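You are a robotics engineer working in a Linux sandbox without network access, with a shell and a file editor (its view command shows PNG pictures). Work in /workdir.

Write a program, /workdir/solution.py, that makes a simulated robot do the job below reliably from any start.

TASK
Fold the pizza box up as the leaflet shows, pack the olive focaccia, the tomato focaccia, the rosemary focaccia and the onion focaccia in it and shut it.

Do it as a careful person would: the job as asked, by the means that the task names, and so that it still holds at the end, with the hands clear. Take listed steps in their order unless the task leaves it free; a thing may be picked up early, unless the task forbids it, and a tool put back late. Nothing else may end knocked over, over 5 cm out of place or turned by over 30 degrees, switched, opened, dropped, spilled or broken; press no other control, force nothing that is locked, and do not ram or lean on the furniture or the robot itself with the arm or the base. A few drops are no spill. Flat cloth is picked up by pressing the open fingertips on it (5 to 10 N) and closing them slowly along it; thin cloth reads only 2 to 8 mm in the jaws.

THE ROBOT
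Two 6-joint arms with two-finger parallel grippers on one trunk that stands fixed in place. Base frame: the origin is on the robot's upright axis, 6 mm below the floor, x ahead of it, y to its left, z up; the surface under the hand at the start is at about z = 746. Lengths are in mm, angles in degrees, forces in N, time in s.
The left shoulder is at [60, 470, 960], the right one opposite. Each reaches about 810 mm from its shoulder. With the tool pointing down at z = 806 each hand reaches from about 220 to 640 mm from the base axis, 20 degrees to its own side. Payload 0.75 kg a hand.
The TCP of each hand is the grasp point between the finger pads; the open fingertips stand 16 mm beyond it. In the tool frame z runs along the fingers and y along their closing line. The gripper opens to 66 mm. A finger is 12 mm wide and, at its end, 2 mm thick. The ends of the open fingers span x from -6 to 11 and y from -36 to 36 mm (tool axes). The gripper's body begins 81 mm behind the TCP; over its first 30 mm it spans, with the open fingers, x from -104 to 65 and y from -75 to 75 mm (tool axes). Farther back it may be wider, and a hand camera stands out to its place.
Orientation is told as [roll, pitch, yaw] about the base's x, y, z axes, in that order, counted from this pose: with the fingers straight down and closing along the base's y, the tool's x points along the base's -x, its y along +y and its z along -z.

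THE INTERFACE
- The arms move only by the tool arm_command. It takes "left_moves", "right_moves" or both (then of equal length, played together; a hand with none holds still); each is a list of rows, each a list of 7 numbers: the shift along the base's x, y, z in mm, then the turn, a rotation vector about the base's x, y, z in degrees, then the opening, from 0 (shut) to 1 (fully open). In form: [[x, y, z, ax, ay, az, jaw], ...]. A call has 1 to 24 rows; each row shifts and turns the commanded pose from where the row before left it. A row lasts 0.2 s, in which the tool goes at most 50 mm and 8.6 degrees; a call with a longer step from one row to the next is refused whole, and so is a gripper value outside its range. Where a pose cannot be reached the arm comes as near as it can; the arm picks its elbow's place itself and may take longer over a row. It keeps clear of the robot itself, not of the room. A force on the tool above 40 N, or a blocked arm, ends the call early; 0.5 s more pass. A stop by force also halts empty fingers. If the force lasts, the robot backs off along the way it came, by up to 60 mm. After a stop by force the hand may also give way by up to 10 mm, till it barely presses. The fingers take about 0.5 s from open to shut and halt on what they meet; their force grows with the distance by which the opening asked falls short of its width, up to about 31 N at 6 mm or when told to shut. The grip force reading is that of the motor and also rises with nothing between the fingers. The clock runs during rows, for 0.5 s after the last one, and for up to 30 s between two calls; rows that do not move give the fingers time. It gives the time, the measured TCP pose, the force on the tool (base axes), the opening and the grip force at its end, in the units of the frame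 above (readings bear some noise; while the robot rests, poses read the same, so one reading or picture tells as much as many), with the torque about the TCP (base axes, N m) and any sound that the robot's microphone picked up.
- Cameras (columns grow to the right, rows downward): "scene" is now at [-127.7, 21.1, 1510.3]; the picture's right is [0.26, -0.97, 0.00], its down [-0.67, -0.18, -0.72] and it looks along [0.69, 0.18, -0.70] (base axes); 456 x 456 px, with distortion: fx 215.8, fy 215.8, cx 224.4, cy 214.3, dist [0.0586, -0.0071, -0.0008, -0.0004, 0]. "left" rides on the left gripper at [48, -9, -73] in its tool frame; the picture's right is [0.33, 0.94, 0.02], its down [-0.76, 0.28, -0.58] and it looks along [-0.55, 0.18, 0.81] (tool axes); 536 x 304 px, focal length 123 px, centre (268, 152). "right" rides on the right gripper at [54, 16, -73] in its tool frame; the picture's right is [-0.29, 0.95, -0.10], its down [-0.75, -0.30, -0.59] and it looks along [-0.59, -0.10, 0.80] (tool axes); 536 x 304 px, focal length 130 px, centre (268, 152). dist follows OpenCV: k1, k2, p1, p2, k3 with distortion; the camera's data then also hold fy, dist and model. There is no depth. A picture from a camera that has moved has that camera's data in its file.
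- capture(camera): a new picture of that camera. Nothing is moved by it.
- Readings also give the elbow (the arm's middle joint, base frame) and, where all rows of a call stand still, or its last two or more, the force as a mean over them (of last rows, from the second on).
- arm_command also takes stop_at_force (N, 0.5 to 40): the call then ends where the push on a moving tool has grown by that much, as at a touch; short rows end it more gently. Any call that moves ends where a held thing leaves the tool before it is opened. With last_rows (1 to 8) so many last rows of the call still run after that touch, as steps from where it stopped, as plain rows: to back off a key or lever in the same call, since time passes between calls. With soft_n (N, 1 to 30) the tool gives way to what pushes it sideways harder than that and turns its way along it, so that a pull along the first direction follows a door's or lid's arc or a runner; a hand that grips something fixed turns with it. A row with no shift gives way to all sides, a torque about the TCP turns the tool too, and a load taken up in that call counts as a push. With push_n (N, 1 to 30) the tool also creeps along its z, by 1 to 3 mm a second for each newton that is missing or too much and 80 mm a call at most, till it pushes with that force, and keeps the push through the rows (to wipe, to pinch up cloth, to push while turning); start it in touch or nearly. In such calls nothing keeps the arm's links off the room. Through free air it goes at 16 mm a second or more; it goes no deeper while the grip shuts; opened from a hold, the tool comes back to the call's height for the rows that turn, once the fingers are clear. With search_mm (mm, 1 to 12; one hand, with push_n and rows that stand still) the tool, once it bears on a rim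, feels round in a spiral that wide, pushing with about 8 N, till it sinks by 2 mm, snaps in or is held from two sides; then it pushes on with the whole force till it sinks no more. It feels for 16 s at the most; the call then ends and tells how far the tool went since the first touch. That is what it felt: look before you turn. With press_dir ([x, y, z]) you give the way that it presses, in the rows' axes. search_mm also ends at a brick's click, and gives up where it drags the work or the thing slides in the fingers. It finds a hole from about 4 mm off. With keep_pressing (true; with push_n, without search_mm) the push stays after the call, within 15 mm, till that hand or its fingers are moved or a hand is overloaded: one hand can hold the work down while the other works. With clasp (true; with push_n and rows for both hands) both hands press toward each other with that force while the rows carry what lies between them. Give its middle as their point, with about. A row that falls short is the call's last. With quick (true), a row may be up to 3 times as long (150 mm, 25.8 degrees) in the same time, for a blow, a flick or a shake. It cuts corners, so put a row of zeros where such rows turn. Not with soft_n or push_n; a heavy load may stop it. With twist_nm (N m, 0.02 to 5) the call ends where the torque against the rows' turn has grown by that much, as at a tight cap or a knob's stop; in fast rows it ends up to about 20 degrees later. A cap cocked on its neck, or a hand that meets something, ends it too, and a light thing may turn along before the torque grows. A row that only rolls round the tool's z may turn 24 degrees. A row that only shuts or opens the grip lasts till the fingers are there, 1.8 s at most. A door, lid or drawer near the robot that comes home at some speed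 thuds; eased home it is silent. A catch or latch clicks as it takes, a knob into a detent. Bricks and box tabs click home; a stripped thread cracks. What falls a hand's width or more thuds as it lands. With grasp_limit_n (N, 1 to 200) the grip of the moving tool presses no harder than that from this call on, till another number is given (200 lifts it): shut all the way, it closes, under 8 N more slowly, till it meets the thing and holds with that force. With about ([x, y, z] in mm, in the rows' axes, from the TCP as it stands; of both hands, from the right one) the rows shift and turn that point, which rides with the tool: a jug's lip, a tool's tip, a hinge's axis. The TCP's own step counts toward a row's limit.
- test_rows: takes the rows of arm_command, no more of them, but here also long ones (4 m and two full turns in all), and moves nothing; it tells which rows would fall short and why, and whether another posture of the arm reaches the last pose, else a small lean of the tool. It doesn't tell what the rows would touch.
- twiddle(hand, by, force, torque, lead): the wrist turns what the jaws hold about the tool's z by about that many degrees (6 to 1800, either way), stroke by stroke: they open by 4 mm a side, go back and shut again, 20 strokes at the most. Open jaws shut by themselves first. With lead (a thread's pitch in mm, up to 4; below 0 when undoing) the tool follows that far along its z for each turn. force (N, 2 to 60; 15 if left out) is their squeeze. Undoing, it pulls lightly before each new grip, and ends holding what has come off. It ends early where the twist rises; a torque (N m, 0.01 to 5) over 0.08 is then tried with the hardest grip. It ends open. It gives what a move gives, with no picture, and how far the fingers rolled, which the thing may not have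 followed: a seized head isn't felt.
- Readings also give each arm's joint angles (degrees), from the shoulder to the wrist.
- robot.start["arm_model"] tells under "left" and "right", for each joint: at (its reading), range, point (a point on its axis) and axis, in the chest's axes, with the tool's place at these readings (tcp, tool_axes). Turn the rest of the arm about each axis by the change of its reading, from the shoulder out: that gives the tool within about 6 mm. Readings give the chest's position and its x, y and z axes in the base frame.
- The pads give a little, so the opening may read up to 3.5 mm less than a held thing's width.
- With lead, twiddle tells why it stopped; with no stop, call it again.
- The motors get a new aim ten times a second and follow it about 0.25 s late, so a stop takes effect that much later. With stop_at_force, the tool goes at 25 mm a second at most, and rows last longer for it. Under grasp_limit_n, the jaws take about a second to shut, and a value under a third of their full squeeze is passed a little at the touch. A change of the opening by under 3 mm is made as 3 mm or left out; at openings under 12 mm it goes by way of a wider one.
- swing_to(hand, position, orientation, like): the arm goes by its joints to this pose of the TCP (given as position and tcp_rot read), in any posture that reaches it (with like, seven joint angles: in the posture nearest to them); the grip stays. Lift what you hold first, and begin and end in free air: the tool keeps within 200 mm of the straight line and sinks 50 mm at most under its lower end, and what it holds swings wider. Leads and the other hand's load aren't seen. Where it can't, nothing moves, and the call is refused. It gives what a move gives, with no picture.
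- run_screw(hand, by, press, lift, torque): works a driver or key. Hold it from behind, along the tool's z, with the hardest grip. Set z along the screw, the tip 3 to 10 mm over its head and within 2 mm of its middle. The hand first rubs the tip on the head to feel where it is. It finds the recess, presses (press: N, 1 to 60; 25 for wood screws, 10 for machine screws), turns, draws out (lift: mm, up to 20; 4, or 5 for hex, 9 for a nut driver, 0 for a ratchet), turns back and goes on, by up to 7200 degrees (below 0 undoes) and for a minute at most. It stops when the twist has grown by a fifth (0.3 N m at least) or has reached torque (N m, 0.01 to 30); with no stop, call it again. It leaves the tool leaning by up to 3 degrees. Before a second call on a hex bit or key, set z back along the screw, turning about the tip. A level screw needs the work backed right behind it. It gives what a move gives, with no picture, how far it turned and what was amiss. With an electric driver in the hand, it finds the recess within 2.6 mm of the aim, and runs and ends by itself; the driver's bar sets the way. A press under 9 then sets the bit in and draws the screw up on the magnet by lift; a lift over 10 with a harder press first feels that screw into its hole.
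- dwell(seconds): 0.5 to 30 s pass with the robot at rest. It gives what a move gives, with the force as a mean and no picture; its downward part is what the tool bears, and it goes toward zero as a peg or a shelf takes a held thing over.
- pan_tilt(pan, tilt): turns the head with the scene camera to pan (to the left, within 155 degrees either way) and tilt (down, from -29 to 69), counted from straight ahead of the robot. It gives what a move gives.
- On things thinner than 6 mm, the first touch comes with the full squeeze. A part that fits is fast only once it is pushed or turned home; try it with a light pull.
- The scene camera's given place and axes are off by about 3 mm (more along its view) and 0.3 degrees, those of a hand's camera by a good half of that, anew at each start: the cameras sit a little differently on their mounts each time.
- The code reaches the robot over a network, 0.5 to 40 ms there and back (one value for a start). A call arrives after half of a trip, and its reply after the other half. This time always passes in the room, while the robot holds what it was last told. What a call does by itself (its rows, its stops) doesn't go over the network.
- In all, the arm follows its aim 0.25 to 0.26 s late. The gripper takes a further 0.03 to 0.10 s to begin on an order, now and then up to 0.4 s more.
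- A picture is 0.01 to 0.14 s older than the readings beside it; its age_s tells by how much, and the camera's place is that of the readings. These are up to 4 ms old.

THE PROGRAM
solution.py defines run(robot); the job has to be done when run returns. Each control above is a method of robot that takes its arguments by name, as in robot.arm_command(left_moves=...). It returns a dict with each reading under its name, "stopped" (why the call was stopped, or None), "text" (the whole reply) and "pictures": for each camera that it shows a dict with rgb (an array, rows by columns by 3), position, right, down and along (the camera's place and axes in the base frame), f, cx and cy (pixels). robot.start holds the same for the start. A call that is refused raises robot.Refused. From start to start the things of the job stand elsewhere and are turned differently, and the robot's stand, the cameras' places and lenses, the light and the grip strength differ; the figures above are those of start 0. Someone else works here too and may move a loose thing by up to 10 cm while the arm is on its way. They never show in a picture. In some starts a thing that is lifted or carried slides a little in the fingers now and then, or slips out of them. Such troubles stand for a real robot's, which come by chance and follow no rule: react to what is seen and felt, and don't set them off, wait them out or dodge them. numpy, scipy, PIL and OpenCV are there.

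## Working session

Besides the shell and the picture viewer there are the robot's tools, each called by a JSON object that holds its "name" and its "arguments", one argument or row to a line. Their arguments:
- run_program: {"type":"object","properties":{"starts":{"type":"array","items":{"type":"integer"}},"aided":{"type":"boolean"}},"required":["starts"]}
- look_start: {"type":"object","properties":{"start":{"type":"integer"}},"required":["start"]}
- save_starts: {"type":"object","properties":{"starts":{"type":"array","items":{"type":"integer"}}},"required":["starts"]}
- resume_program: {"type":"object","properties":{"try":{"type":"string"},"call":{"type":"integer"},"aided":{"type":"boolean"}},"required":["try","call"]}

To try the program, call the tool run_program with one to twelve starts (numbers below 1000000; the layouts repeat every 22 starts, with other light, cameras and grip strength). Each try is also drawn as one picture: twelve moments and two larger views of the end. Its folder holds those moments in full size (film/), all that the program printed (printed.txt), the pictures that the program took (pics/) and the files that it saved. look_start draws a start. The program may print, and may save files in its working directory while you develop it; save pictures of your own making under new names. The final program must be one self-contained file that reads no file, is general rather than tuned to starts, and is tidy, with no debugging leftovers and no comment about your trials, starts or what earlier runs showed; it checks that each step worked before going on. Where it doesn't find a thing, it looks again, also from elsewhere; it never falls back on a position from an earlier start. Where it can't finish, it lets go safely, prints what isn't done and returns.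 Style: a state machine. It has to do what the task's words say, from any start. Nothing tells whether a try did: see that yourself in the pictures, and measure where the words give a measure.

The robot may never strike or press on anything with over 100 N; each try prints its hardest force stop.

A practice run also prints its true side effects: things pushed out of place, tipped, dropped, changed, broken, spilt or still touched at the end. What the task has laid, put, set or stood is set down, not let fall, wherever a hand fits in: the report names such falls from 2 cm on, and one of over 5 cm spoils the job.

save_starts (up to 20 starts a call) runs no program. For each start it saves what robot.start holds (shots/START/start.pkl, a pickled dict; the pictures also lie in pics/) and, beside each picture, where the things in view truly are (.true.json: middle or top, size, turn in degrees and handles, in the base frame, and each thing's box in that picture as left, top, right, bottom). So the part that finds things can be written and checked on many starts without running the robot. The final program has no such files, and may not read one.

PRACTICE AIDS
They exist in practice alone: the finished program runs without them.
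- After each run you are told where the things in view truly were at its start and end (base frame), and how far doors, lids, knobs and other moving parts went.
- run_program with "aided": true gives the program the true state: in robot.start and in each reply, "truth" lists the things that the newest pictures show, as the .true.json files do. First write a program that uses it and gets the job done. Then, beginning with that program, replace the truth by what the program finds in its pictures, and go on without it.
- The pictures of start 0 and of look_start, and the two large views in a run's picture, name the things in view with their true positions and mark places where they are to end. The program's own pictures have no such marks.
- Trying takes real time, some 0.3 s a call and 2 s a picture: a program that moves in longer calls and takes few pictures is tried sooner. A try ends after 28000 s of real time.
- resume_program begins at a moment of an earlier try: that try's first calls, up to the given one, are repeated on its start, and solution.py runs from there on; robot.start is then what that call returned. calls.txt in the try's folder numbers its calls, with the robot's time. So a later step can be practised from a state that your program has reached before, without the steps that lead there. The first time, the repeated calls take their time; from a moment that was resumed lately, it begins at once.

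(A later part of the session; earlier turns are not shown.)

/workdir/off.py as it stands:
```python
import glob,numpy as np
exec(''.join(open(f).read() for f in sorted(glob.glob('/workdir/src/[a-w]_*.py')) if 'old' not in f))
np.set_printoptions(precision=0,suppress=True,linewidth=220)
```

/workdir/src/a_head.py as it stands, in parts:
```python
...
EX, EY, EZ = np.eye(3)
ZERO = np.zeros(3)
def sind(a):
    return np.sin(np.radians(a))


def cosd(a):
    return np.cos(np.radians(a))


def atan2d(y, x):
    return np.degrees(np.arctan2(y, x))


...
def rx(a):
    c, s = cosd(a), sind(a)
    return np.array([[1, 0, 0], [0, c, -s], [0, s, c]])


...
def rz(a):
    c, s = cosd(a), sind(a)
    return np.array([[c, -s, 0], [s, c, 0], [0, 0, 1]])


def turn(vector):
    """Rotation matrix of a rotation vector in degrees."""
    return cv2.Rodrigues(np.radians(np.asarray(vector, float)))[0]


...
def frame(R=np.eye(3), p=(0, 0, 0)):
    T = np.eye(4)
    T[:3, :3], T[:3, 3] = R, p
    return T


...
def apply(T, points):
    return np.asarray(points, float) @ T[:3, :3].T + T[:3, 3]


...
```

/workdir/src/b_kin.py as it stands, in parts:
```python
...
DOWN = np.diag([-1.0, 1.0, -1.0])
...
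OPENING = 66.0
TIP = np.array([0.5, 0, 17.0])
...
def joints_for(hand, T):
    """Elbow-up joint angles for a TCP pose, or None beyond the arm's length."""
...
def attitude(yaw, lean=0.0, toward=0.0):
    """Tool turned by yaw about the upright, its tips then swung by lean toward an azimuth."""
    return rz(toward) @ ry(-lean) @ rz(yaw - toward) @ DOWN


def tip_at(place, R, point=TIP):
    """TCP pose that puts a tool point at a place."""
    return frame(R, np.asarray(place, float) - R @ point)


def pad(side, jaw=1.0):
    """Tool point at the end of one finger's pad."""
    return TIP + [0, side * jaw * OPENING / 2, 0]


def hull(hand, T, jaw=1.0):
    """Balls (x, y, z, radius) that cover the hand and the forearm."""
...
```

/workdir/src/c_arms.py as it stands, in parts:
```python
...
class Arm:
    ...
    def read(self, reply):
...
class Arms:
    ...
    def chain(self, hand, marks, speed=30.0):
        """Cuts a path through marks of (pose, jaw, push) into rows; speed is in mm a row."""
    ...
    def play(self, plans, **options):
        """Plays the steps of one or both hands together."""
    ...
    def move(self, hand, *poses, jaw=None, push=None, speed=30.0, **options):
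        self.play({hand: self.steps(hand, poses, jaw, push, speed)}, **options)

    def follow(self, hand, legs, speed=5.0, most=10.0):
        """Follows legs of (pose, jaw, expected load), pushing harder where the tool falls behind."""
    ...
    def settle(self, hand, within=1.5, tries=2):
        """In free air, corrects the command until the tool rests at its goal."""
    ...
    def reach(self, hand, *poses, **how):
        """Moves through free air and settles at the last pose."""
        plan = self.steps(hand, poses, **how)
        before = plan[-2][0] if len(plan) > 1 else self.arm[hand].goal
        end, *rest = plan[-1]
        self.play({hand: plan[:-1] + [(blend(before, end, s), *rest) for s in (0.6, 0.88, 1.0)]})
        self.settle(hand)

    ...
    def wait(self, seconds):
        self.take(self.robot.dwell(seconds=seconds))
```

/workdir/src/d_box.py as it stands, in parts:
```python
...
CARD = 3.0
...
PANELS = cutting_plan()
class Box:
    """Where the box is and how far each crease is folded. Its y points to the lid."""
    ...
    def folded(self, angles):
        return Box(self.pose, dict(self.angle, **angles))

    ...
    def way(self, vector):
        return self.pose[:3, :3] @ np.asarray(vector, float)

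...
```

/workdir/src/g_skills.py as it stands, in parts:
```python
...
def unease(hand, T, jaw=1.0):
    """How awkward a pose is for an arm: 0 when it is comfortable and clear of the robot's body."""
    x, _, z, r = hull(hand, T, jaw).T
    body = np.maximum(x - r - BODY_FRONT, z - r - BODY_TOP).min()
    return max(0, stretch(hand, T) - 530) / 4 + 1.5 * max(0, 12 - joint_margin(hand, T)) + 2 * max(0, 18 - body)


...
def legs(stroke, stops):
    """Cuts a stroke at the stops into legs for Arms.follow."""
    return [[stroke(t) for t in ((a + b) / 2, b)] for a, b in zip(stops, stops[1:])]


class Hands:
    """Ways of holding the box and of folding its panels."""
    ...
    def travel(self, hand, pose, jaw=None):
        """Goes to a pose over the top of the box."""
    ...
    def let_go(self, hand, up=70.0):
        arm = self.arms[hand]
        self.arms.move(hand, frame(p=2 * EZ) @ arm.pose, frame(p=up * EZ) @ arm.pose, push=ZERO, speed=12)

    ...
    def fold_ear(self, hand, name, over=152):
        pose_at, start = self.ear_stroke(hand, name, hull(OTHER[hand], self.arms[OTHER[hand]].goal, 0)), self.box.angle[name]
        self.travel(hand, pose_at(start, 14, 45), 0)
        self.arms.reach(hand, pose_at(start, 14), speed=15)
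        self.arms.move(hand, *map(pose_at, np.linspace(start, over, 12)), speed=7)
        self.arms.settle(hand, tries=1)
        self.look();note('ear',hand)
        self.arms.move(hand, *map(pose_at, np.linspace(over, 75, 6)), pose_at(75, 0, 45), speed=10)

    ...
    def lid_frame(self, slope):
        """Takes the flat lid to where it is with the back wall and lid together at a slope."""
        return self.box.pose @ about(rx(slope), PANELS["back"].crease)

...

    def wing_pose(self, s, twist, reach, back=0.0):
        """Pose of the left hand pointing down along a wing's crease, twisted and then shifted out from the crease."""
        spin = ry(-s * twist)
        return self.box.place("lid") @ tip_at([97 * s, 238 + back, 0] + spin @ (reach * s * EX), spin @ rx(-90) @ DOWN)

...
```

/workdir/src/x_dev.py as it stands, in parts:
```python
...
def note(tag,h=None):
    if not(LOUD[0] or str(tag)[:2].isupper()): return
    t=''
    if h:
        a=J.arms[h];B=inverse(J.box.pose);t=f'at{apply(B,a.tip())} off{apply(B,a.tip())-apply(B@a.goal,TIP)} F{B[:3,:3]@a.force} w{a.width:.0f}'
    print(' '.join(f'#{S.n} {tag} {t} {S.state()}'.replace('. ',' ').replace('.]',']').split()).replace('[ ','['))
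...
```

{"name": "resume_program", "arguments": {
  "try": "052_start20",
  "call": 301,
  "aided": true
}}

```text
start 20: the program ran to its end; ended at 619 s after 60 calls; force stops 0; side effects: focaccia box front is still touched; focaccia box inner is still touched; picture: runs/053_start20/film.png
truly, at the start (base frame, mm): pizza box middle [388.0, 48.0, 737.0], turned -1.0 degrees; olive focaccia middle [294.0, -323.0, 758.0], turned -96.0 degrees; pizza box inside top [388.0, 49.0, 738.0], turned -1.0 degrees; tomato focaccia middle [346.0, -236.0, 758.0], turned -102.0 degrees; rosemary focaccia middle [368.0, -342.0, 758.0], turned 90.0 degrees; onion focaccia middle [452.0, -270.0, 758.0], turned -172.0 degrees; pizza box front wall middle [386.0, -58.0, 737.0], turned to -0.0 degrees (shut 90.0, open 0.0); pizza box wall top middle [385.0, -86.0, 737.0], turned to -0.0 degrees (shut 90.0, open 0.0); pizza box left side middle [262.0, 50.0, 737.0], turned to 0.0 degrees (shut 90.0, open 0.0); pizza box left front ear middle [260.0, -57.0, 737.0], turned to -0.0 degrees (shut 90.0, open 0.0); pizza box inner wall middle [385.0, -112.0, 737.0], turned to -0.0 degrees (shut 90.0, open 0.0); pizza box back wall middle [390.0, 153.0, 737.0], turned to -0.0 degrees (shut 90.0, open 0.0); pizza box right side middle [513.0, 45.0, 737.0], turned to 0.0 degrees (shut 90.0, open 0.0); pizza box right front ear middle [511.0, -62.0, 737.0], turned to -0.0 degrees (shut 90.0, open 0.0); serving board middle [365.0, -292.0, 742.0], turned -119.0 degrees; pizza box left back ear middle [264.0, 155.0, 737.0], turned to 0.0 degrees (shut 90.0, open 0.0)
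truly, at the end (base frame, mm): pizza box middle [390.0, 90.0, 737.0], turned -2.0 degrees; olive focaccia middle [294.0, -323.0, 758.0], turned -96.0 degrees; pizza box inside top [390.0, 91.0, 738.0], turned -2.0 degrees; tomato focaccia middle [346.0, -236.0, 758.0], turned -102.0 degrees; rosemary focaccia middle [368.0, -342.0, 758.0], turned 90.0 degrees; onion focaccia middle [452.0, -270.0, 758.0], turned -172.0 degrees; pizza box inner wall middle [388.0, 15.0, 762.0], turned to 95.4 degrees (shut 90.0, open 0.0); pizza box front wall middle [387.0, 8.0, 761.0], turned to 89.7 degrees (shut 90.0, open 0.0); pizza box wall top middle [388.0, 11.0, 785.0], turned to 85.2 degrees (shut 90.0, open 0.0); pizza box left side middle [288.0, 93.0, 761.0], turned to 89.0 degrees (shut 90.0, open 0.0); pizza box lid flap middle [399.0, 357.0, 849.0], turned to -33.7 degrees (shut 90.0, open 0.0); pizza box right side middle [492.0, 86.0, 761.0], turned to 89.0 degrees (shut 90.0, open 0.0); pizza box left lid wing middle [301.0, 269.0, 825.0], turned to 97.2 degrees (shut 90.0, open 0.0); pizza box left back ear middle [318.0, 171.0, 761.0], turned to 89.0 degrees (shut 90.0, open 0.0); pizza box back wall middle [393.0, 190.0, 752.0], turned to 38.9 degrees (shut 90.0, open 0.0); pizza box right back ear middle [467.0, 166.0, 761.0], turned to 87.9 degrees (shut 90.0, open 0.0)
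truly, parts that move: pizza box front wall turns from 90 (shut) to 0 (open) degrees: -0 at the start, -0 to 90.4 on the way, 89.7 at the end; pizza box wall top turns from 90 (shut) to 0 (open) degrees: -0 at the start, -0 to 85.2 on the way, 85.2 at the end; pizza box left side turns from 90 (shut) to 0 (open) degrees: 0 at the start, 0 to 89 on the way, 89 at the end; pizza box left front ear turns from 90 (shut) to 0 (open) degrees: -0 at the start, -0 to 89.8 on the way, 89.8 at the end; pizza box inner wall turns from 90 (shut) to 0 (open) degrees: -0 at the start, -0 to 98.8 on the way, 95.4 at the end; pizza box back wall turns from 90 (shut) to 0 (open) degrees: -0 at the start, -0.2 to 90.5 on the way, 38.9 at the end; pizza box right side turns from 90 (shut) to 0 (open) degrees: 0 at the start, 0 to 89 on the way, 89 at the end; pizza box right front ear turns from 90 (shut) to 0 (open) degrees: -0 at the start, -0 to -0 on the way, -0 at the end
#7 pinch at[127 202 99] off[-0 -0 -0] F[1 1 -0] w2 [382 91]y3 back=39 fbe=88 fs=89 flap=1 front=90 inner=96 nbe=89 nfe=90 ns=89 top=84
#11 twisted at[81 192 114] off[3 4 -3] F[4 1 -3] w2 [383 91]y2 tilt1 back=42 fw=127 flap=-26 lid=-7
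#15 off at[109 262 186] off[3 1 1] F[-0 -1 -1] w27 [382 92]y2 back=39 fw=70 flap=-13 lid=-2
#18 astride at[94 189 107] off[-0 1 -1] F[0 0 1] w66 [382 92]y2 back=30
#20 74 at[90 190 103] off[-2 -0 -3] F[3 -0 -0] w52 [382 92]y2
#21 95 at[85 190 107] off[0 0 1] F[2 -0 -1] w46 [382 92]y2
#22 115 at[77 191 105] off[-1 -0 1] F[3 0 -1] w39 [382 92]y2
#23 135 at[75 193 103] off[0 -1 2] F[1 -1 -0] w30 [382 92]y2
#24 155 at[73 198 95] off[-2 1 -2] F[1 -0 1] w19 [382 92]y2
#26 flat at[72 198 94] off[-3 1 -3] F[-2 -0 1] w0 [382 92]y2
#30 CALL [382 92]y2
#35 pinch at[-127 220 70] off[0 -1 -1] F[1 1 1] w2 [382 92]y2
#39 twisted at[-82 212 88] off[-5 1 -3] F[-4 3 -0] w3 [382 91]y3 tilt1 back=38 flap=-21 lid=-19 nw=124
#43 off at[-104 297 142] off[3 -3 2] F[-1 -1 -2] w27 [383 91]y3 back=35 flap=-13 lid=-9 nw=70 top=85
#48 astride at[-95 203 90] off[-1 -1 -1] F[1 -1 1] w66 [384 90]y2 back=42 flap=-46 lid=-7 nw=72
#50 74 at[-93 204 87] off[-1 -1 -1] F[-3 0 3] w53 [384 90]y2 flap=-45 nw=77
#51 95 at[-87 204 87] off[-3 -1 -2] F[-5 1 1] w45 [386 90]y1 nw=102
#52 115 at[-81 204 86] off[-3 -1 -2] F[-6 1 2] w39 [388 90]y-1 back=39 nw=114
#53 135 at[-77 207 82] off[-2 0 -2] F[-5 1 3] w29 [389 90]y-1 back=36 flap=-30 nw=125
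#54 155 at[-75 210 76] off[0 0 -3] F[-5 0 2] w19 [390 90]y-2 back=35 flap=-17 nw=129
#56 flat at[-74 211 75] off[1 1 -3] F[-3 1 0] w3 [390 90]y-2 back=40 inner=95 lid=-12 nw=165
#60 CALL [390 90]y-2 flap=-34 lid=-7 nw=97
```

```bash
cd /workdir && python3 - <<'E'
s=open('src/g_skills.py').read()
i=s.index('    def wing_pose')
s=s[:i]+'''    def rim_pose(self, name, lid, twist, out, up, point=TIP):
        """Pose of the left hand at a wing or the flap, twisted about its crease, with a tool point out and up from there."""
        panel = PANELS[name]
        place = panel.crease + abs(panel.out[0]) * 32 * EY + out * panel.out + up * EZ
        R = turn(twist * np.cross(panel.out, EZ)) @ rz(-20 * panel.out[0]) @ rx(-90) @ DOWN
        return lid @ tip_at(place, R, point)

    def twist_rim(self, name, over=124):
        """Grips a wing or the flap and turns it over."""
        arms, start, lid = self.arms, self.box.angle[name], self.box.place("lid")
        radius, dip = (10, self.box.angle["back"] - 16) if name == "flap" else (25, 0)

        def grip(angle):
            lowered = self.box.folded({"back": self.box.angle["back"] - dip * np.interp(angle, [70, over], [0, 1])})
            return self.rim_pose(name, lowered.place("lid"), angle, radius * cosd(angle), radius * sind(angle))

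        self.travel("left", grip(start) @ frame(p=-70 * EZ), 1)
        arms.reach("left", grip(start), speed=20)
        arms.move("left", jaw=0);note('pinch','left')
        arms.move("left", *map(grip, np.linspace(start, over, 9)), speed=10)
        arms.wait(3);note('twisted','left')
        arms.move("left", *map(grip, np.linspace(over, 72, 4)), speed=10)
        arms.move("left", jaw=0.3)
        arms.move("left", grip(72) @ frame(p=-70 * EZ))

    def flatten_rim(self, name):
        """Squeezes a standing wing or flap flat against the lid, so that it springs back only to upright."""
        arms, lid = self.arms, self.box.place("lid")

        def squeeze(angle, jaw=None, away=0.0):
            out, up = 28 + 40 * cosd(angle), 3 + 40 * sind(angle)
            twist = max(0, atan2d(out, up) - 10)
            width = out * sind(twist) + up * cosd(twist)
            pose = self.rim_pose(name, lid, -twist, away * cosd(twist) - 28, -away * sind(twist) - 3,
                                 pad(1, width / OPENING) + (8 * EY if jaw else 0))
            return pose, jaw or width / OPENING, ZERO

        start = self.box.angle[name]
        beside = squeeze(start, 1, 45)[0]
        self.travel("left", beside @ frame(p=(0 if name == "flap" else -70) * EZ), 1)
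        arms.reach("left", beside, squeeze(start, 1)[0], speed=15);note('astride','left')
        arms.play({"left": arms.chain("left", [squeeze(a) for a in np.linspace(start, 160, 7)], 4)})
        arms.move("left", jaw=0)
        arms.wait(3);note('flat','left')
        arms.move("left", squeeze(95, 1)[0], jaw=1, speed=8)
        arms.move("left", squeeze(95, 1, 55)[0], squeeze(95, 1, 55)[0] @ frame(p=-40 * EZ))

    def closing_stroke(self, slope):
        """Pose, jaw and load of the left fingertips that lead the lid shut."""
        box = self.box.folded({"back": min(slope, 90), "lid": max(0, slope - 90)})
        lean = np.interp(slope, [40, 90, 150], [62, 45, 30])
        place = [10, np.interp(slope, [40, 95, 125, 180], [262, 205, 195, 200]), -CARD / 2 - np.interp(slope, [40, 70, 150], [8, 2, 1])]
        T = box.place("lid")
        return (tip_at(apply(T, place), self.box.pose[:3, :3] @ rx(-lean) @ DOWN), 0.0,
                np.interp(slope, [40, 105], [0, 5]) * T[:3, 2])

    def shut_lid(self):
        arms, start = self.arms, self.box.angle["back"] + self.box.angle["lid"]

        def fence(y, z):
            return self.box.pose @ tip_at([0, y, z], attitude(-90, 40, 90))

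        self.travel("right", fence(-105, 80), 1)
        arms.reach("right", fence(-100, 36), fence(-88, 34), speed=10)
        under = self.closing_stroke(start - 5)[0]
        self.travel("left", under @ frame(p=-55 * EZ), 0)
        arms.reach("left", under, speed=15)
        for _ in arms.follow("left", legs(self.closing_stroke, [start - 5, 60, 90, 110, 130, 145, 161]), 10, 4):
            S.capture(camera='right');note(_,'left')
        arms.move("right", fence(-92, 36), fence(-92, 62), fence(-72, 62), speed=5);note('tuck','right')
        arms.play({"left": arms.chain("left", [self.closing_stroke(170)], 3)});note('in','left');S.capture(camera='right')
        arms.move("right", fence(-110, 70), speed=10)
        arms.play({"left": arms.chain("left", [self.closing_stroke(181)], 3)});note('down','left')
        arms.move("left", push=self.box.way([0, -4, -16]));note('pressed','left');S.capture(camera='right')
        self.let_go("left")


'''
s=s.replace("        self.arms.settle(hand, tries=1)\n","        self.arms.settle(hand, tries=1)\n        self.arms.wait(3)\n")
open('src/g_skills.py','w').write(s)
E
cat > /tmp/u.py <<'E'
exec(open('off.py').read())
J=Hands();J.box=Box(frame(rz(3),[381,93,737]),{'back':39})
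for y in(-90,90):T=J.box.pose@tip_at([0,-88,34],attitude(y,40,90));print(joints_for('right',T),T[:3,0]*10,hull('right',T)[:,2].min()-737)
for a in(34,60,90,130,180): T=J.closing_stroke(a)[0];print(a,joints_for('left',T),unease('left',T),(lambda h:(h[:,2]-h[:,3]).min()-737)(hull('left',T)))
for n in('far wing','near wing','flap'):
  for a,b in((-36,39),(0,39),(124,16 if n=='flap' else 39)): T=J.rim_pose(n,J.lid_frame(b),a,0,0);print(n,a,joints_for('left',T),round(unease('left',T)),(lambda h:round((h[:,2]-h[:,3]).min()-737))(hull('left',T)))
E
python3 /tmp/u.py
```

```text
[45. 43. 88. 59. 34. 85.] [-0.  8.  6.] 37.50882841075156
[ 45.  43.  88.  59.  34. -94.] [ 0. -8. -6.] 38.151616020438155
34 [ -9.  26. 129.  72.  67. -63.] 0.0 58.37041776877686
60 [  6.  15. 128.  73.  58. -45.] 0.0 103.73058616884714
90 [ 24.  16. 120.  67.  43. -24.] 0.0 101.46861474622176
130 [ 33.  21. 111.  51.  37.  -3.] 0.0 78.35915503106503
180 [ 38.  30. 105.  45.  32.   5.] 0.0 31.530127018922258
far wing -36 [-2. 42. 93. 60. 83. -1.] 0 61
far wing 0 [  1.  40.  88.  49.  82. -27.] 0 68
far wing 124 [   8.   19.  117.   54.   38. -150.] 0 82
near wing -36 [  -1.   17.  163.  110.   64. -135.] 36 72
near wing 0 [ 11.   2. 166. 121.  47. -93.] 28 68
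near wing 124 [ 13.   4. 140.  49.  50.  97.] 0 81
flap -36 [-14.  37. 128.  78.  90. -75.] 0 54
flap 0 [ -5.  12. 131.  63.  61. -47.] 0 96
flap 124 [ 40.  37. 105. -34.  80.  62.] 0 26
```

```bash
cd /workdir && ls && wc -l src/*.py && cat mk.sh && cat src/a_head.py src/b_kin.py
```

```text
__pycache__
cal0.py
cam.py
fit0.py
geo_truth.py
handview.py
kin0.py
lg.py
lib0.py
mk.sh
mont.py
off.py
pics
runs
seq.py
shots
show.sh
solution.py
src
start0
stiff.py
summ.py
summ2.py
topview.py
trk.py
trk2.py
trk3.py
true_poses.pkl
   93 src/a_head.py
   82 src/b_kin.py
  195 src/c_arms.py
   71 src/d_box.py
  409 src/g_skills.py
  294 src/old_g_skills_hook.py
   97 src/old_x_dev.py
   42 src/old_y_steps.py
   57 src/x_dev.py
 1340 total
#!/bin/bash
cd /workdir; cat src/[a-x]_*.py - > solution.py; python3 -m py_compile solution.py
"""Folds a pizza box from its flat blank, packs four focaccias in it and shuts it."""
import collections
import functools
import itertools

import cv2
import numpy as np
from scipy.ndimage import map_coordinates
from scipy.optimize import least_squares
from scipy.spatial.distance import cdist
from scipy.spatial.transform import Rotation


class Trouble(Exception):
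    """A step could not be carried out."""


# ---------------------------------------------------------------- geometry

EX, EY, EZ = np.eye(3)
ZERO = np.zeros(3)


def sind(a):
    return np.sin(np.radians(a))


def cosd(a):
    return np.cos(np.radians(a))


def atan2d(y, x):
    return np.degrees(np.arctan2(y, x))


def wrap(a, period=360.0):
    return (a + period / 2) % period - period / 2


def unit(v):
    v = np.asarray(v, float)
    return v / (np.linalg.norm(v, axis=-1, keepdims=True) + 1e-12)


def rx(a):
    c, s = cosd(a), sind(a)
    return np.array([[1, 0, 0], [0, c, -s], [0, s, c]])


def ry(a):
    c, s = cosd(a), sind(a)
    return np.array([[c, 0, s], [0, 1, 0], [-s, 0, c]])


def rz(a):
    c, s = cosd(a), sind(a)
    return np.array([[c, -s, 0], [s, c, 0], [0, 0, 1]])


def turn(vector):
    """Rotation matrix of a rotation vector in degrees."""
    return cv2.Rodrigues(np.radians(np.asarray(vector, float)))[0]


def turn_vector(R):
    return Rotation.from_matrix(R).as_rotvec(degrees=True)


def frame(R=np.eye(3), p=(0, 0, 0)):
    T = np.eye(4)
    T[:3, :3], T[:3, 3] = R, p
    return T


def inverse(T):
    return frame(T[:3, :3].T, -T[:3, :3].T @ T[:3, 3])


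def apply(T, points):
    return np.asarray(points, float) @ T[:3, :3].T + T[:3, 3]


def about(R, point):
    """The rigid motion that turns by R about a point."""
    return frame(R, np.asarray(point, float) - R @ point)


def blend(A, B, s, point=(0, 0, 0)):
    """The pose a share s of the way from A to B; the given tool point goes straight."""
    R = turn(s * turn_vector(B[:3, :3] @ A[:3, :3].T)) @ A[:3, :3]
    return frame(R, (1 - s) * apply(A, point) + s * apply(B, point) - R @ point)


# ---------------------------------------------------------------- arm kinematics

SIDE = {"left": 1, "right": -1}
DOWN = np.diag([-1.0, 1.0, -1.0])
FLANGE = np.array([[0, 0, 1.0], [0, 1, 0], [-1, 0, 0]])
UPPER_ARM, FOREARM, HAND = np.array([59.55, 0, 300.0]), 300.0, 199.8
JOINT_RANGE = np.array([[-175, 175], [-104, 70], [2, 178], [-175, 175], [0, 126], [-175, 175]])
OPENING = 66.0
TIP = np.array([0.5, 0, 17.0])
FINGERS = np.array([(a * (5.5 + 0.37 * d), b * (2 + 0.36 * d), -d) for d in range(0, 61, 2) for a in (1, -1) for b in (1, -1)])


def shoulder(hand):
    return np.array([60.0, 470.0 * SIDE[hand], 959.9])


def forward(hand, q):
    """TCP pose at the six joint angles q."""
    s = -SIDE[hand]
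    upper = rz(s * q[0]) @ ry(q[1])
    fore = upper @ ry(q[2] - 90)
    tool = fore @ rx(s * q[3]) @ ry(q[4]) @ rx(s * q[5])
    return frame(tool @ FLANGE, shoulder(hand) + upper @ UPPER_ARM + FOREARM * fore[:, 0] + HAND * tool[:, 0])


def joints_for(hand, T):
    """Elbow-up joint angles for a TCP pose, or None beyond the arm's length."""
    s = -SIDE[hand]
    w = T[:3, 3] - HAND * T[:3, 2] - shoulder(hand)
    a, b, d = np.linalg.norm(UPPER_ARM), FOREARM, np.linalg.norm(w)
    if d >= a + b:
        return None
    crank, azimuth = atan2d(UPPER_ARM[0], UPPER_ARM[2]), atan2d(w[1], w[0])
    lift = 90 - crank - atan2d(w[2], np.hypot(w[0], w[1])) - np.degrees(np.arccos((a * a + d * d - b * b) / (2 * a * d)))
    bend = 180 + crank - np.degrees(np.arccos((a * a + b * b - d * d) / (2 * a * b)))
    M = (rz(azimuth) @ ry(lift + bend - 90)).T @ T[:3, :3] @ FLANGE.T
    return np.array([s * azimuth, lift, bend, s * atan2d(M[1, 0], -M[2, 0]),
                     np.degrees(np.arccos(np.clip(M[0, 0], -1, 1))), s * atan2d(M[0, 1], M[0, 2])])


def joint_margin(hand, T):
    """Degrees left to the nearest joint end; negative where the pose is out of reach."""
    q = joints_for(hand, T)
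    return -90.0 if q is None else float(np.minimum(q - JOINT_RANGE[:, 0], JOINT_RANGE[:, 1] - q).min())


def attitude(yaw, lean=0.0, toward=0.0):
    """Tool turned by yaw about the upright, its tips then swung by lean toward an azimuth."""
    return rz(toward) @ ry(-lean) @ rz(yaw - toward) @ DOWN


def tip_at(place, R, point=TIP):
    """TCP pose that puts a tool point at a place."""
    return frame(R, np.asarray(place, float) - R @ point)


def pad(side, jaw=1.0):
    """Tool point at the end of one finger's pad."""
    return TIP + [0, side * jaw * OPENING / 2, 0]


def hull(hand, T, jaw=1.0):
    """Balls (x, y, z, radius) that cover the hand and the forearm."""
    w = jaw * OPENING / 2
    finger = [(0, 2, 12, 6), (0, 4, 0, 10), (9, 7, -18, 11), (-9, 7, -18, 11), (15, 11, -40, 14), (-15, 11, -40, 14), (0, 11, -60, 18)]
    balls = np.array([(x, s * (w + y), z, r) for s in (1, -1) for x, y, z, r in finger]
                     + [(0, y, -86, 22) for y in (-56, -28, 0, 28, 56)]
                     + [(48, 10, -84, 21), (48, -10, -84, 21), (-96, 0, -117, 34), (-55, 0, -117, 26)]
                     + [(0, 0, z, 40) for z in (-125, -160, -200)], float)
    balls[:, :3] = apply(T, balls[:, :3])
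    q = joints_for(hand, T)
    if q is None:
        return balls
    elbow = shoulder(hand) + rz(-SIDE[hand] * q[0]) @ ry(q[1]) @ UPPER_ARM
    return np.vstack([balls, np.c_[np.linspace(balls[-1, :3], elbow, 7), np.full(7, 36)]])


def gap(a, b):
    """Least distance between two sets of balls."""
    return float((cdist(a[:, :3], b[:, :3]) - a[:, 3:] - b[:, 3]).min()) if len(a) and len(b) else 1e3
```

```bash
cd /workdir && cat src/c_arms.py src/d_box.py src/x_dev.py
```

```text
# ---------------------------------------------------------------- moving the arms

JOINT_FRICTION = np.array([0.34, 0.72, 0.52, 0.15, 0.15, 0.3])
JOINT_STIFFNESS = np.array([1.25, 4.8, 3.7, 1.2, 2.0, 0.4])


class Arm:
    """What is known of one arm: readings, their errors and the pose last commanded."""

    def __init__(self, hand, reply):
        self.hand = hand
        self.zero = np.zeros(6)
        self.shift = np.zeros(3)
        self.jaw = 1.0
        self.push = np.zeros(3)
        self.read(reply)
        self.anchor()

    def read(self, reply):
        h = self.hand
        R = Rotation.from_euler("xyz", reply[h + "_tcp_rot"], degrees=True).as_matrix() @ DOWN
        self.reading = frame(R, reply[h + "_position"])
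        self.q = np.delete(reply[h + "_joint angles"], 2)
        exact = joints_for(h, self.reading)
        if exact is not None and np.abs(exact - self.q).max() < 2:
            self.q = exact
        self.force = np.array(reply.get(h + "_mean force", reply[h + "_force"]), float)
        self.width = reply[h + "_grip_width"]

    def anchor(self):
        """Takes the present reading as the commanded pose."""
        self.command = self.reading
        self.aim = self.ordered = self.q_before = self.q.copy()
        self.sense = np.zeros(6)
        self.bias = np.zeros(6)
        self.goal = self.pose

    @property
    def pose(self):
        """Best estimate of where the tool truly is."""
        return frame(p=self.shift) @ forward(self.hand, self.q + self.zero)

    def tip(self, point=TIP):
        return apply(self.pose, point)

    def levers(self, q):
        """How the fingertips move with each joint, in metres a radian."""
        here = apply(forward(self.hand, q), TIP)
        return np.array([apply(forward(self.hand, q + d), TIP) - here for d in 0.0573 * np.eye(6)])

    def strain(self, q):
        """How far each soft joint must be led to bear the arm and exert self.push."""
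        level = sind(q[1] + q[2])
        sag = np.array([0, -0.9 * sind(q[1] + 11) - 0.6 * level, -0.55 * level, 0, 0, 0])
        return sag + (self.levers(q) @ self.push / JOINT_STIFFNESS if self.push.any() else 0.0)

    def stiffness(self):
        """Newtons at the fingertips for each millimetre that they are held off their command."""
        levers = self.levers(self.q)
        return np.linalg.inv(17.45 * levers.T @ (levers / JOINT_STIFFNESS[:, None]))

    def row_to(self, goal, jaw, push):
        """The row that takes the tool to a true pose, leading each joint by its friction."""
        q = joints_for(self.hand, frame(p=-self.shift) @ goal)
        if q is None:
            raise Trouble(f"the {self.hand} hand cannot reach its goal")
        q, self.push = q - self.zero, push
        self.sense = np.clip(self.sense + (q - self.aim) / 0.12, -1, 1)
        self.ordered = q + self.bias + JOINT_FRICTION * self.sense + self.strain(q)
        command = forward(self.hand, self.ordered)
        shift = command[:3, 3] - self.command[:3, 3]
        spin = turn_vector(command[:3, :3] @ self.command[:3, :3].T)
        share = min(1.0, 49 / (np.linalg.norm(shift) + 1e-9), 8.5 / (np.linalg.norm(spin) + 1e-9))
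        self.command = frame(turn(share * spin) @ self.command[:3, :3], self.command[:3, 3] + share * shift)
        self.aim, self.goal, self.jaw = q, goal, jaw
        return [float(v) for v in (*(share * shift), *(share * spin), np.clip(jaw, 0, 1))]

    def learn(self):
        """In free air, splits each joint's lag behind its command into friction and sag."""
        lag = self.ordered - self.q - self.strain(self.q)
        sliding = self.sense * (self.q - self.q_before) > 0.12
        held = np.clip(self.bias, lag - JOINT_FRICTION, lag + JOINT_FRICTION)
        self.bias += 0.6 * (np.where(sliding, lag - JOINT_FRICTION * np.sign(self.sense), held) - self.bias)
        self.sense = np.clip((lag - self.bias) / JOINT_FRICTION, -1, 1)
        self.aim = self.q.copy()


class Arms:
    """Moves both arms along paths of true poses."""

    def __init__(self, robot):
        self.robot = robot
        self.arm = {h: Arm(h, robot.start) for h in SIDE}
        self.sounds = []

    def __getitem__(self, hand):
        return self.arm[hand]

    def take(self, reply):
        for arm in self.arm.values():
            arm.read(reply)
        self.sounds += [str(v) for k, v in reply.items() if "sound" in k or "heard" in k]
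        return reply

    def chain(self, hand, marks, speed=30.0):
        """Cuts a path through marks of (pose, jaw, push) into rows; speed is in mm a row."""
        arm = self.arm[hand]
        rows = [(arm.goal, arm.jaw, arm.push)]
        for pose, jaw, push in marks:
            last, last_jaw, last_push = rows[-1]
            far = np.linalg.norm(pose[:3, 3] - last[:3, 3]) / speed
            spin = np.linalg.norm(turn_vector(pose[:3, :3] @ last[:3, :3].T)) / min(6.5, 1.5 + speed / 2)
            n = int(np.ceil(max(1, far, spin, 3 * abs(jaw - last_jaw), np.linalg.norm(push - last_push) / 3)))
            rows += [(blend(last, pose, s, TIP), last_jaw + s * (jaw - last_jaw), last_push + s * (push - last_push))
                     for s in np.arange(1, n + 1) / n]
        return rows[1:]

    def steps(self, hand, poses, jaw=None, push=None, speed=30.0):
        arm = self.arm[hand]
        jaw = arm.jaw if jaw is None else jaw
        push = arm.push if push is None else np.asarray(push, float)
        return self.chain(hand, [(pose, jaw, push) for pose in poses or [arm.goal]], speed)

    def play(self, plans, **options):
        """Plays the steps of one or both hands together."""
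        count = max(len(p) for p in plans.values())
        plans = {h: p + p[-1:] * (count - len(p)) for h, p in plans.items()}
        for h, plan in plans.items():
            self.arm[h].q_before = self.arm[h].q
            if min(joint_margin(h, step[0]) for step in plan) < -20:
                raise Trouble(f"a path of the {h} hand is out of reach")
        for i in range(0, count, 24):
            rows = {h + "_moves": [self.arm[h].row_to(*s) for s in p[i:i + 24]] for h, p in plans.items()}
            reply = self.take(self.robot.arm_command(**rows, **options))
            short = [f"{k}: {v}" for k, v in reply.items() if "out of reach" in k]
            if short or reply["stopped"]:
                for h in plans:
                    self.arm[h].anchor()
                raise Trouble(reply["stopped"] or short[0])

    def move(self, hand, *poses, jaw=None, push=None, speed=30.0, **options):
        self.play({hand: self.steps(hand, poses, jaw, push, speed)}, **options)

    def follow(self, hand, legs, speed=5.0, most=10.0):
        """Follows legs of (pose, jaw, expected load), pushing harder where the tool falls behind."""
        arm, extra = self.arm[hand], np.zeros(3)
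        for leg in legs:
            self.play({hand: self.chain(hand, [(pose, jaw, load + extra) for pose, jaw, load in leg], speed)})
            extra += 0.6 * arm.stiffness() @ (apply(arm.goal, TIP) - arm.tip())
            extra *= min(1.0, most / (np.linalg.norm(extra) + 1e-9))
            yield extra

    def bear(self, hand, force, idle):
        """With the fingertips stuck on something, trims the push until the reading matches."""
        arm = self.arm[hand]
        for _ in range(2):
            missing = force + arm.force - idle
            if np.linalg.norm(missing) < 3.5:
                break
            self.move(hand, push=arm.push + 0.8 * missing)

    def settle(self, hand, within=1.5, tries=2):
        """In free air, corrects the command until the tool rests at its goal."""
        arm = self.arm[hand]
        for _ in range(tries):
            if np.linalg.norm(arm.tip() - apply(arm.goal, TIP)) < within:
                break
            arm.learn()
            self.move(hand, arm.goal)

    def reach(self, hand, *poses, **how):
        """Moves through free air and settles at the last pose."""
        plan = self.steps(hand, poses, **how)
        before = plan[-2][0] if len(plan) > 1 else self.arm[hand].goal
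        end, *rest = plan[-1]
        self.play({hand: plan[:-1] + [(blend(before, end, s), *rest) for s in (0.6, 0.88, 1.0)]})
        self.settle(hand)

    def swing(self, hand, pose):
        """Goes to a pose given outright, after which the commanded pose is known exactly."""
        angles = Rotation.from_matrix(pose[:3, :3] @ DOWN).as_euler("xyz", degrees=True)
        q = joints_for(hand, pose)
        self.take(self.robot.swing_to(hand=hand, position=pose[:3, 3].tolist(), orientation=angles.tolist(),
                                      like=np.insert(q, 2, 0).tolist()))
        arm = self.arm[hand]
        arm.anchor()
        arm.command, arm.ordered = pose, q

    def nudge(self, hand, offset, **how):
        self.move(hand, frame(p=offset) @ self.arm[hand].goal, **how)

    def wait(self, seconds):
        self.take(self.robot.dwell(seconds=seconds))


# ---------------------------------------------------------------- the box

CARD = 3.0
ENDS = {"far": 1, "near": -1}


def symmetric(half):
    return half + [(-x, y) for x, y in half[::-1]]


def cutting_plan():
    """Each panel of the flat blank: its parent, a point on its crease, its way out from there, its outline."""
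    plan = {
        "base": (None, (0, 0), (0, 1), symmetric([(101.5, -81.5), (101.5, 81.5)])),
        "front": ("base", (0, -81.5), (0, -1), symmetric([(100.5, -129.6), (100.5, -81.5)])),
        "top": ("front", (0, -129.6), (0, -1), symmetric([(99.5, -136.4), (99.5, -129.6)])),
        "inner": ("top", (0, -136.4), (0, -1),
                  symmetric([(36, -181.7), (39, -184.8), (73, -184.8), (76, -181.7), (98, -181.7), (99, -136.4)])),
        "back": ("base", (0, 81.5), (0, 1), symmetric([(100.5, 81.5), (100.5, 129.7)])),
        "lid": ("back", (0, 129.7), (0, 1), symmetric([(97, 129.7), (97, 282.5)])),
        "flap": ("lid", (0, 282.5), (0, 1), symmetric([(95, 282.5), (79.3, 322.5)])),
    }
    for end, s in ENDS.items():
        for name, parent, crease, out, outline in (
                ("side", "base", (101.5, 0), (1, 0), [(101.5, -78), (149.8, -78), (149.8, 78), (101.5, 78)]),
                ("front ear", end + " side", (125, -78.1), (0, -1),
                 [(103, -137), (138.5, -137), (148.3, -118), (148.3, -78.1), (103, -78.1)]),
                ("back ear", end + " side", (125, 78.1), (0, 1),
                 [(103.5, 78.1), (147, 78.1), (147, 114), (136.5, 132.2), (103.5, 132.2)]),
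                ("wing", "lid", (97, 206), (1, 0),
                 [(97, 135.5), (104.5, 135.5), (127, 161), (135.5, 179), (135.5, 262.5), (97, 276)])):
            plan[f"{end} {name}"] = (parent, (s * crease[0], crease[1]), (s * out[0], out[1]),
                                     [(s * x, y) for x, y in outline[::s]])
    return {name: Panel(parent, np.array([*crease, 0.0]), np.array([*out, 0.0]), np.c_[outline, np.zeros(len(outline))])
            for name, (parent, crease, out, outline) in plan.items()}


Panel = collections.namedtuple("Panel", "parent crease out outline")
PANELS = cutting_plan()


class Box:
    """Where the box is and how far each crease is folded. Its y points to the lid."""

    def __init__(self, pose, angle=None):
        self.pose = pose
        self.angle = dict(dict.fromkeys(PANELS, 0.0), **(angle or {}))

    def folded(self, angles):
        return Box(self.pose, dict(self.angle, **angles))

    def place(self, name):
        """Takes a panel from the flat blank to where it is."""
        panel = PANELS[name]
        if panel.parent is None:
            return self.pose
        return self.place(panel.parent) @ about(turn(self.angle[name] * np.cross(panel.out, EZ)), panel.crease)

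    def way(self, vector):
        return self.pose[:3, :3] @ np.asarray(vector, float)

    def balls(self, names=PANELS):
        """Balls along the rims of the panels."""
        rims = []
        for name in names:
            corners = apply(self.place(name), PANELS[name].outline)
            rims += [np.linspace(a, b, int(np.linalg.norm(b - a) / 12) + 2) for a, b in zip(corners, np.roll(corners, 1, 0))]
        points = np.vstack(rims)
        return np.c_[points, np.full(len(points), CARD / 2)]


import pickle
np.set_printoptions(precision=0,suppress=True,linewidth=200)
SH={'front wall':'front','wall top':'top','inner wall':'inner','left front ear':'near front ear','right front ear':'far front ear','left side':'near side','right side':'far side','back wall':'back','left back ear':'near back ear','right back ear':'far back ear','lid':'lid','left lid wing':'near wing','right lid wing':'far wing','lid flap':'flap'}
def short(k): return ''.join(w[0] for w in k.split()) if ' ' in k else k
PIV={'front':(0,-81.5),'near side':(-101.5,0),'far side':(101.5,0),'back':(0,81.5)}
class Spy:
    def __init__(s,r):
        s.r=r;s.start=r.start;s.Refused=r.Refused;s.last=r.start;s.truth=[];s.log=[];s.n=0;s.angles={};s.pose=None;s.tr(r.start);s.said={}
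    def tr(s,o):
        if 'truth' not in o: return
        s.truth=o['truth'];s.angles.update({SH[t['name'][10:]]:t['now'] for t in s.truth if 'now' in t})
        T={t['name']:t for t in s.truth}
        if 'pizza box' not in T: return
        b=T['pizza box'];A=[(0,0)];B=[b['centre'][:2]];s.tilt=b['tilt']
        for n,t in T.items():
            k=SH.get(n[10:])
            if k in PIV: A.append(PIV[k]);B.append(t['pivot'][:2])
        A=np.array(A);B=np.array(B);a=A-A.mean(0);c=B-B.mean(0)
        s.yaw=y=atan2d((a[:,0]*c[:,1]-a[:,1]*c[:,0]).sum(),(a*c).sum()) if len(A)>2 else b['yaw']
        s.pose=frame(rz(y),[*(B.mean(0)-rz(y)[:2,:2]@A.mean(0)),b['centre'][2]-.3])
    def __getattr__(s,n):
        def f(**kw):
            o=getattr(s.r,n)(**kw);s.n+=1
            if 'left_position' in o: s.last=o
            s.tr(o)
            for k,v in o.items():
                if not any(w in k for w in('left_','right_','chest','head','allow','truth','pictures','text','taken','so far')) and k not in('t','stopped'): print('   !!',s.n,k,v) if n!='test_rows' else 0
            s.log.append((n,kw,o,s.last,s.pose,dict(s.angles)));return o
        return f
    def state(s):
        ch={k:v for k,v in s.angles.items() if abs(v-s.said.get(k,0))>=1};s.said.update(ch)
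        return (f"{s.pose[:2,3]}y{s.yaw:.0f}"+(f" tilt{s.tilt:.0f} " if s.tilt>.5 else ' ') if s.pose is not None else '')+' '.join(f'{short(k)}={v:.0f}' for k,v in sorted(ch.items()))
LOUD=[0]
def note(tag,h=None):
    if not(LOUD[0] or str(tag)[:2].isupper()): return
    t=''
    if h:
        a=J.arms[h];B=inverse(J.box.pose);t=f'at{apply(B,a.tip())} off{apply(B,a.tip())-apply(B@a.goal,TIP)} F{B[:3,:3]@a.force} w{a.width:.0f}'
    print(' '.join(f'#{S.n} {tag} {t} {S.state()}'.replace('. ',' ').replace('.]',']').split()).replace('[ ','['))
class Dev(Hands):
    def look(s):
        S.capture(camera='scene');s.box=Box(S.pose,S.angles)
def release(h,up=50):
    S.arm_command(**{h+'_moves':[[0,0,up/5,0,0,0,A[h].jaw]]*5+[[0,0,0,0,0,0,A[h].jaw]]});A.take(S.last);A[h].push=np.zeros(3);A.swing(h,A[h].reading)
def sync():
    for h in SIDE: A.swing(h,A[h].reading)
def run(robot):
    global S,A,J
    S=Spy(robot);J=Dev();A=J.arms=Arms(S)
    A['left'].zero=np.array([0.52,0.64,-0.39,-2.88,1.02,0.08]);A['right'].zero=np.array([0.21,-0.8,0.96,0.22,-1.66,-4.16])
    for h in SIDE: A[h].anchor();A[h].jaw=min(1,A[h].width/66)
    J.look()
    try: trial()
    except Trouble as e: J.look();note('TROUBLE '+str(e)[:90])
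    finally: pickle.dump(S.log,open('log.pkl','wb'))
def put(x,y,yaw,l=(0,170),r=(0,-120)):
    J.drag(frame(rz(yaw),[x,y,J.box.pose[2,3]]),{'left':l,'right':r});J.look();note('PUT')
```

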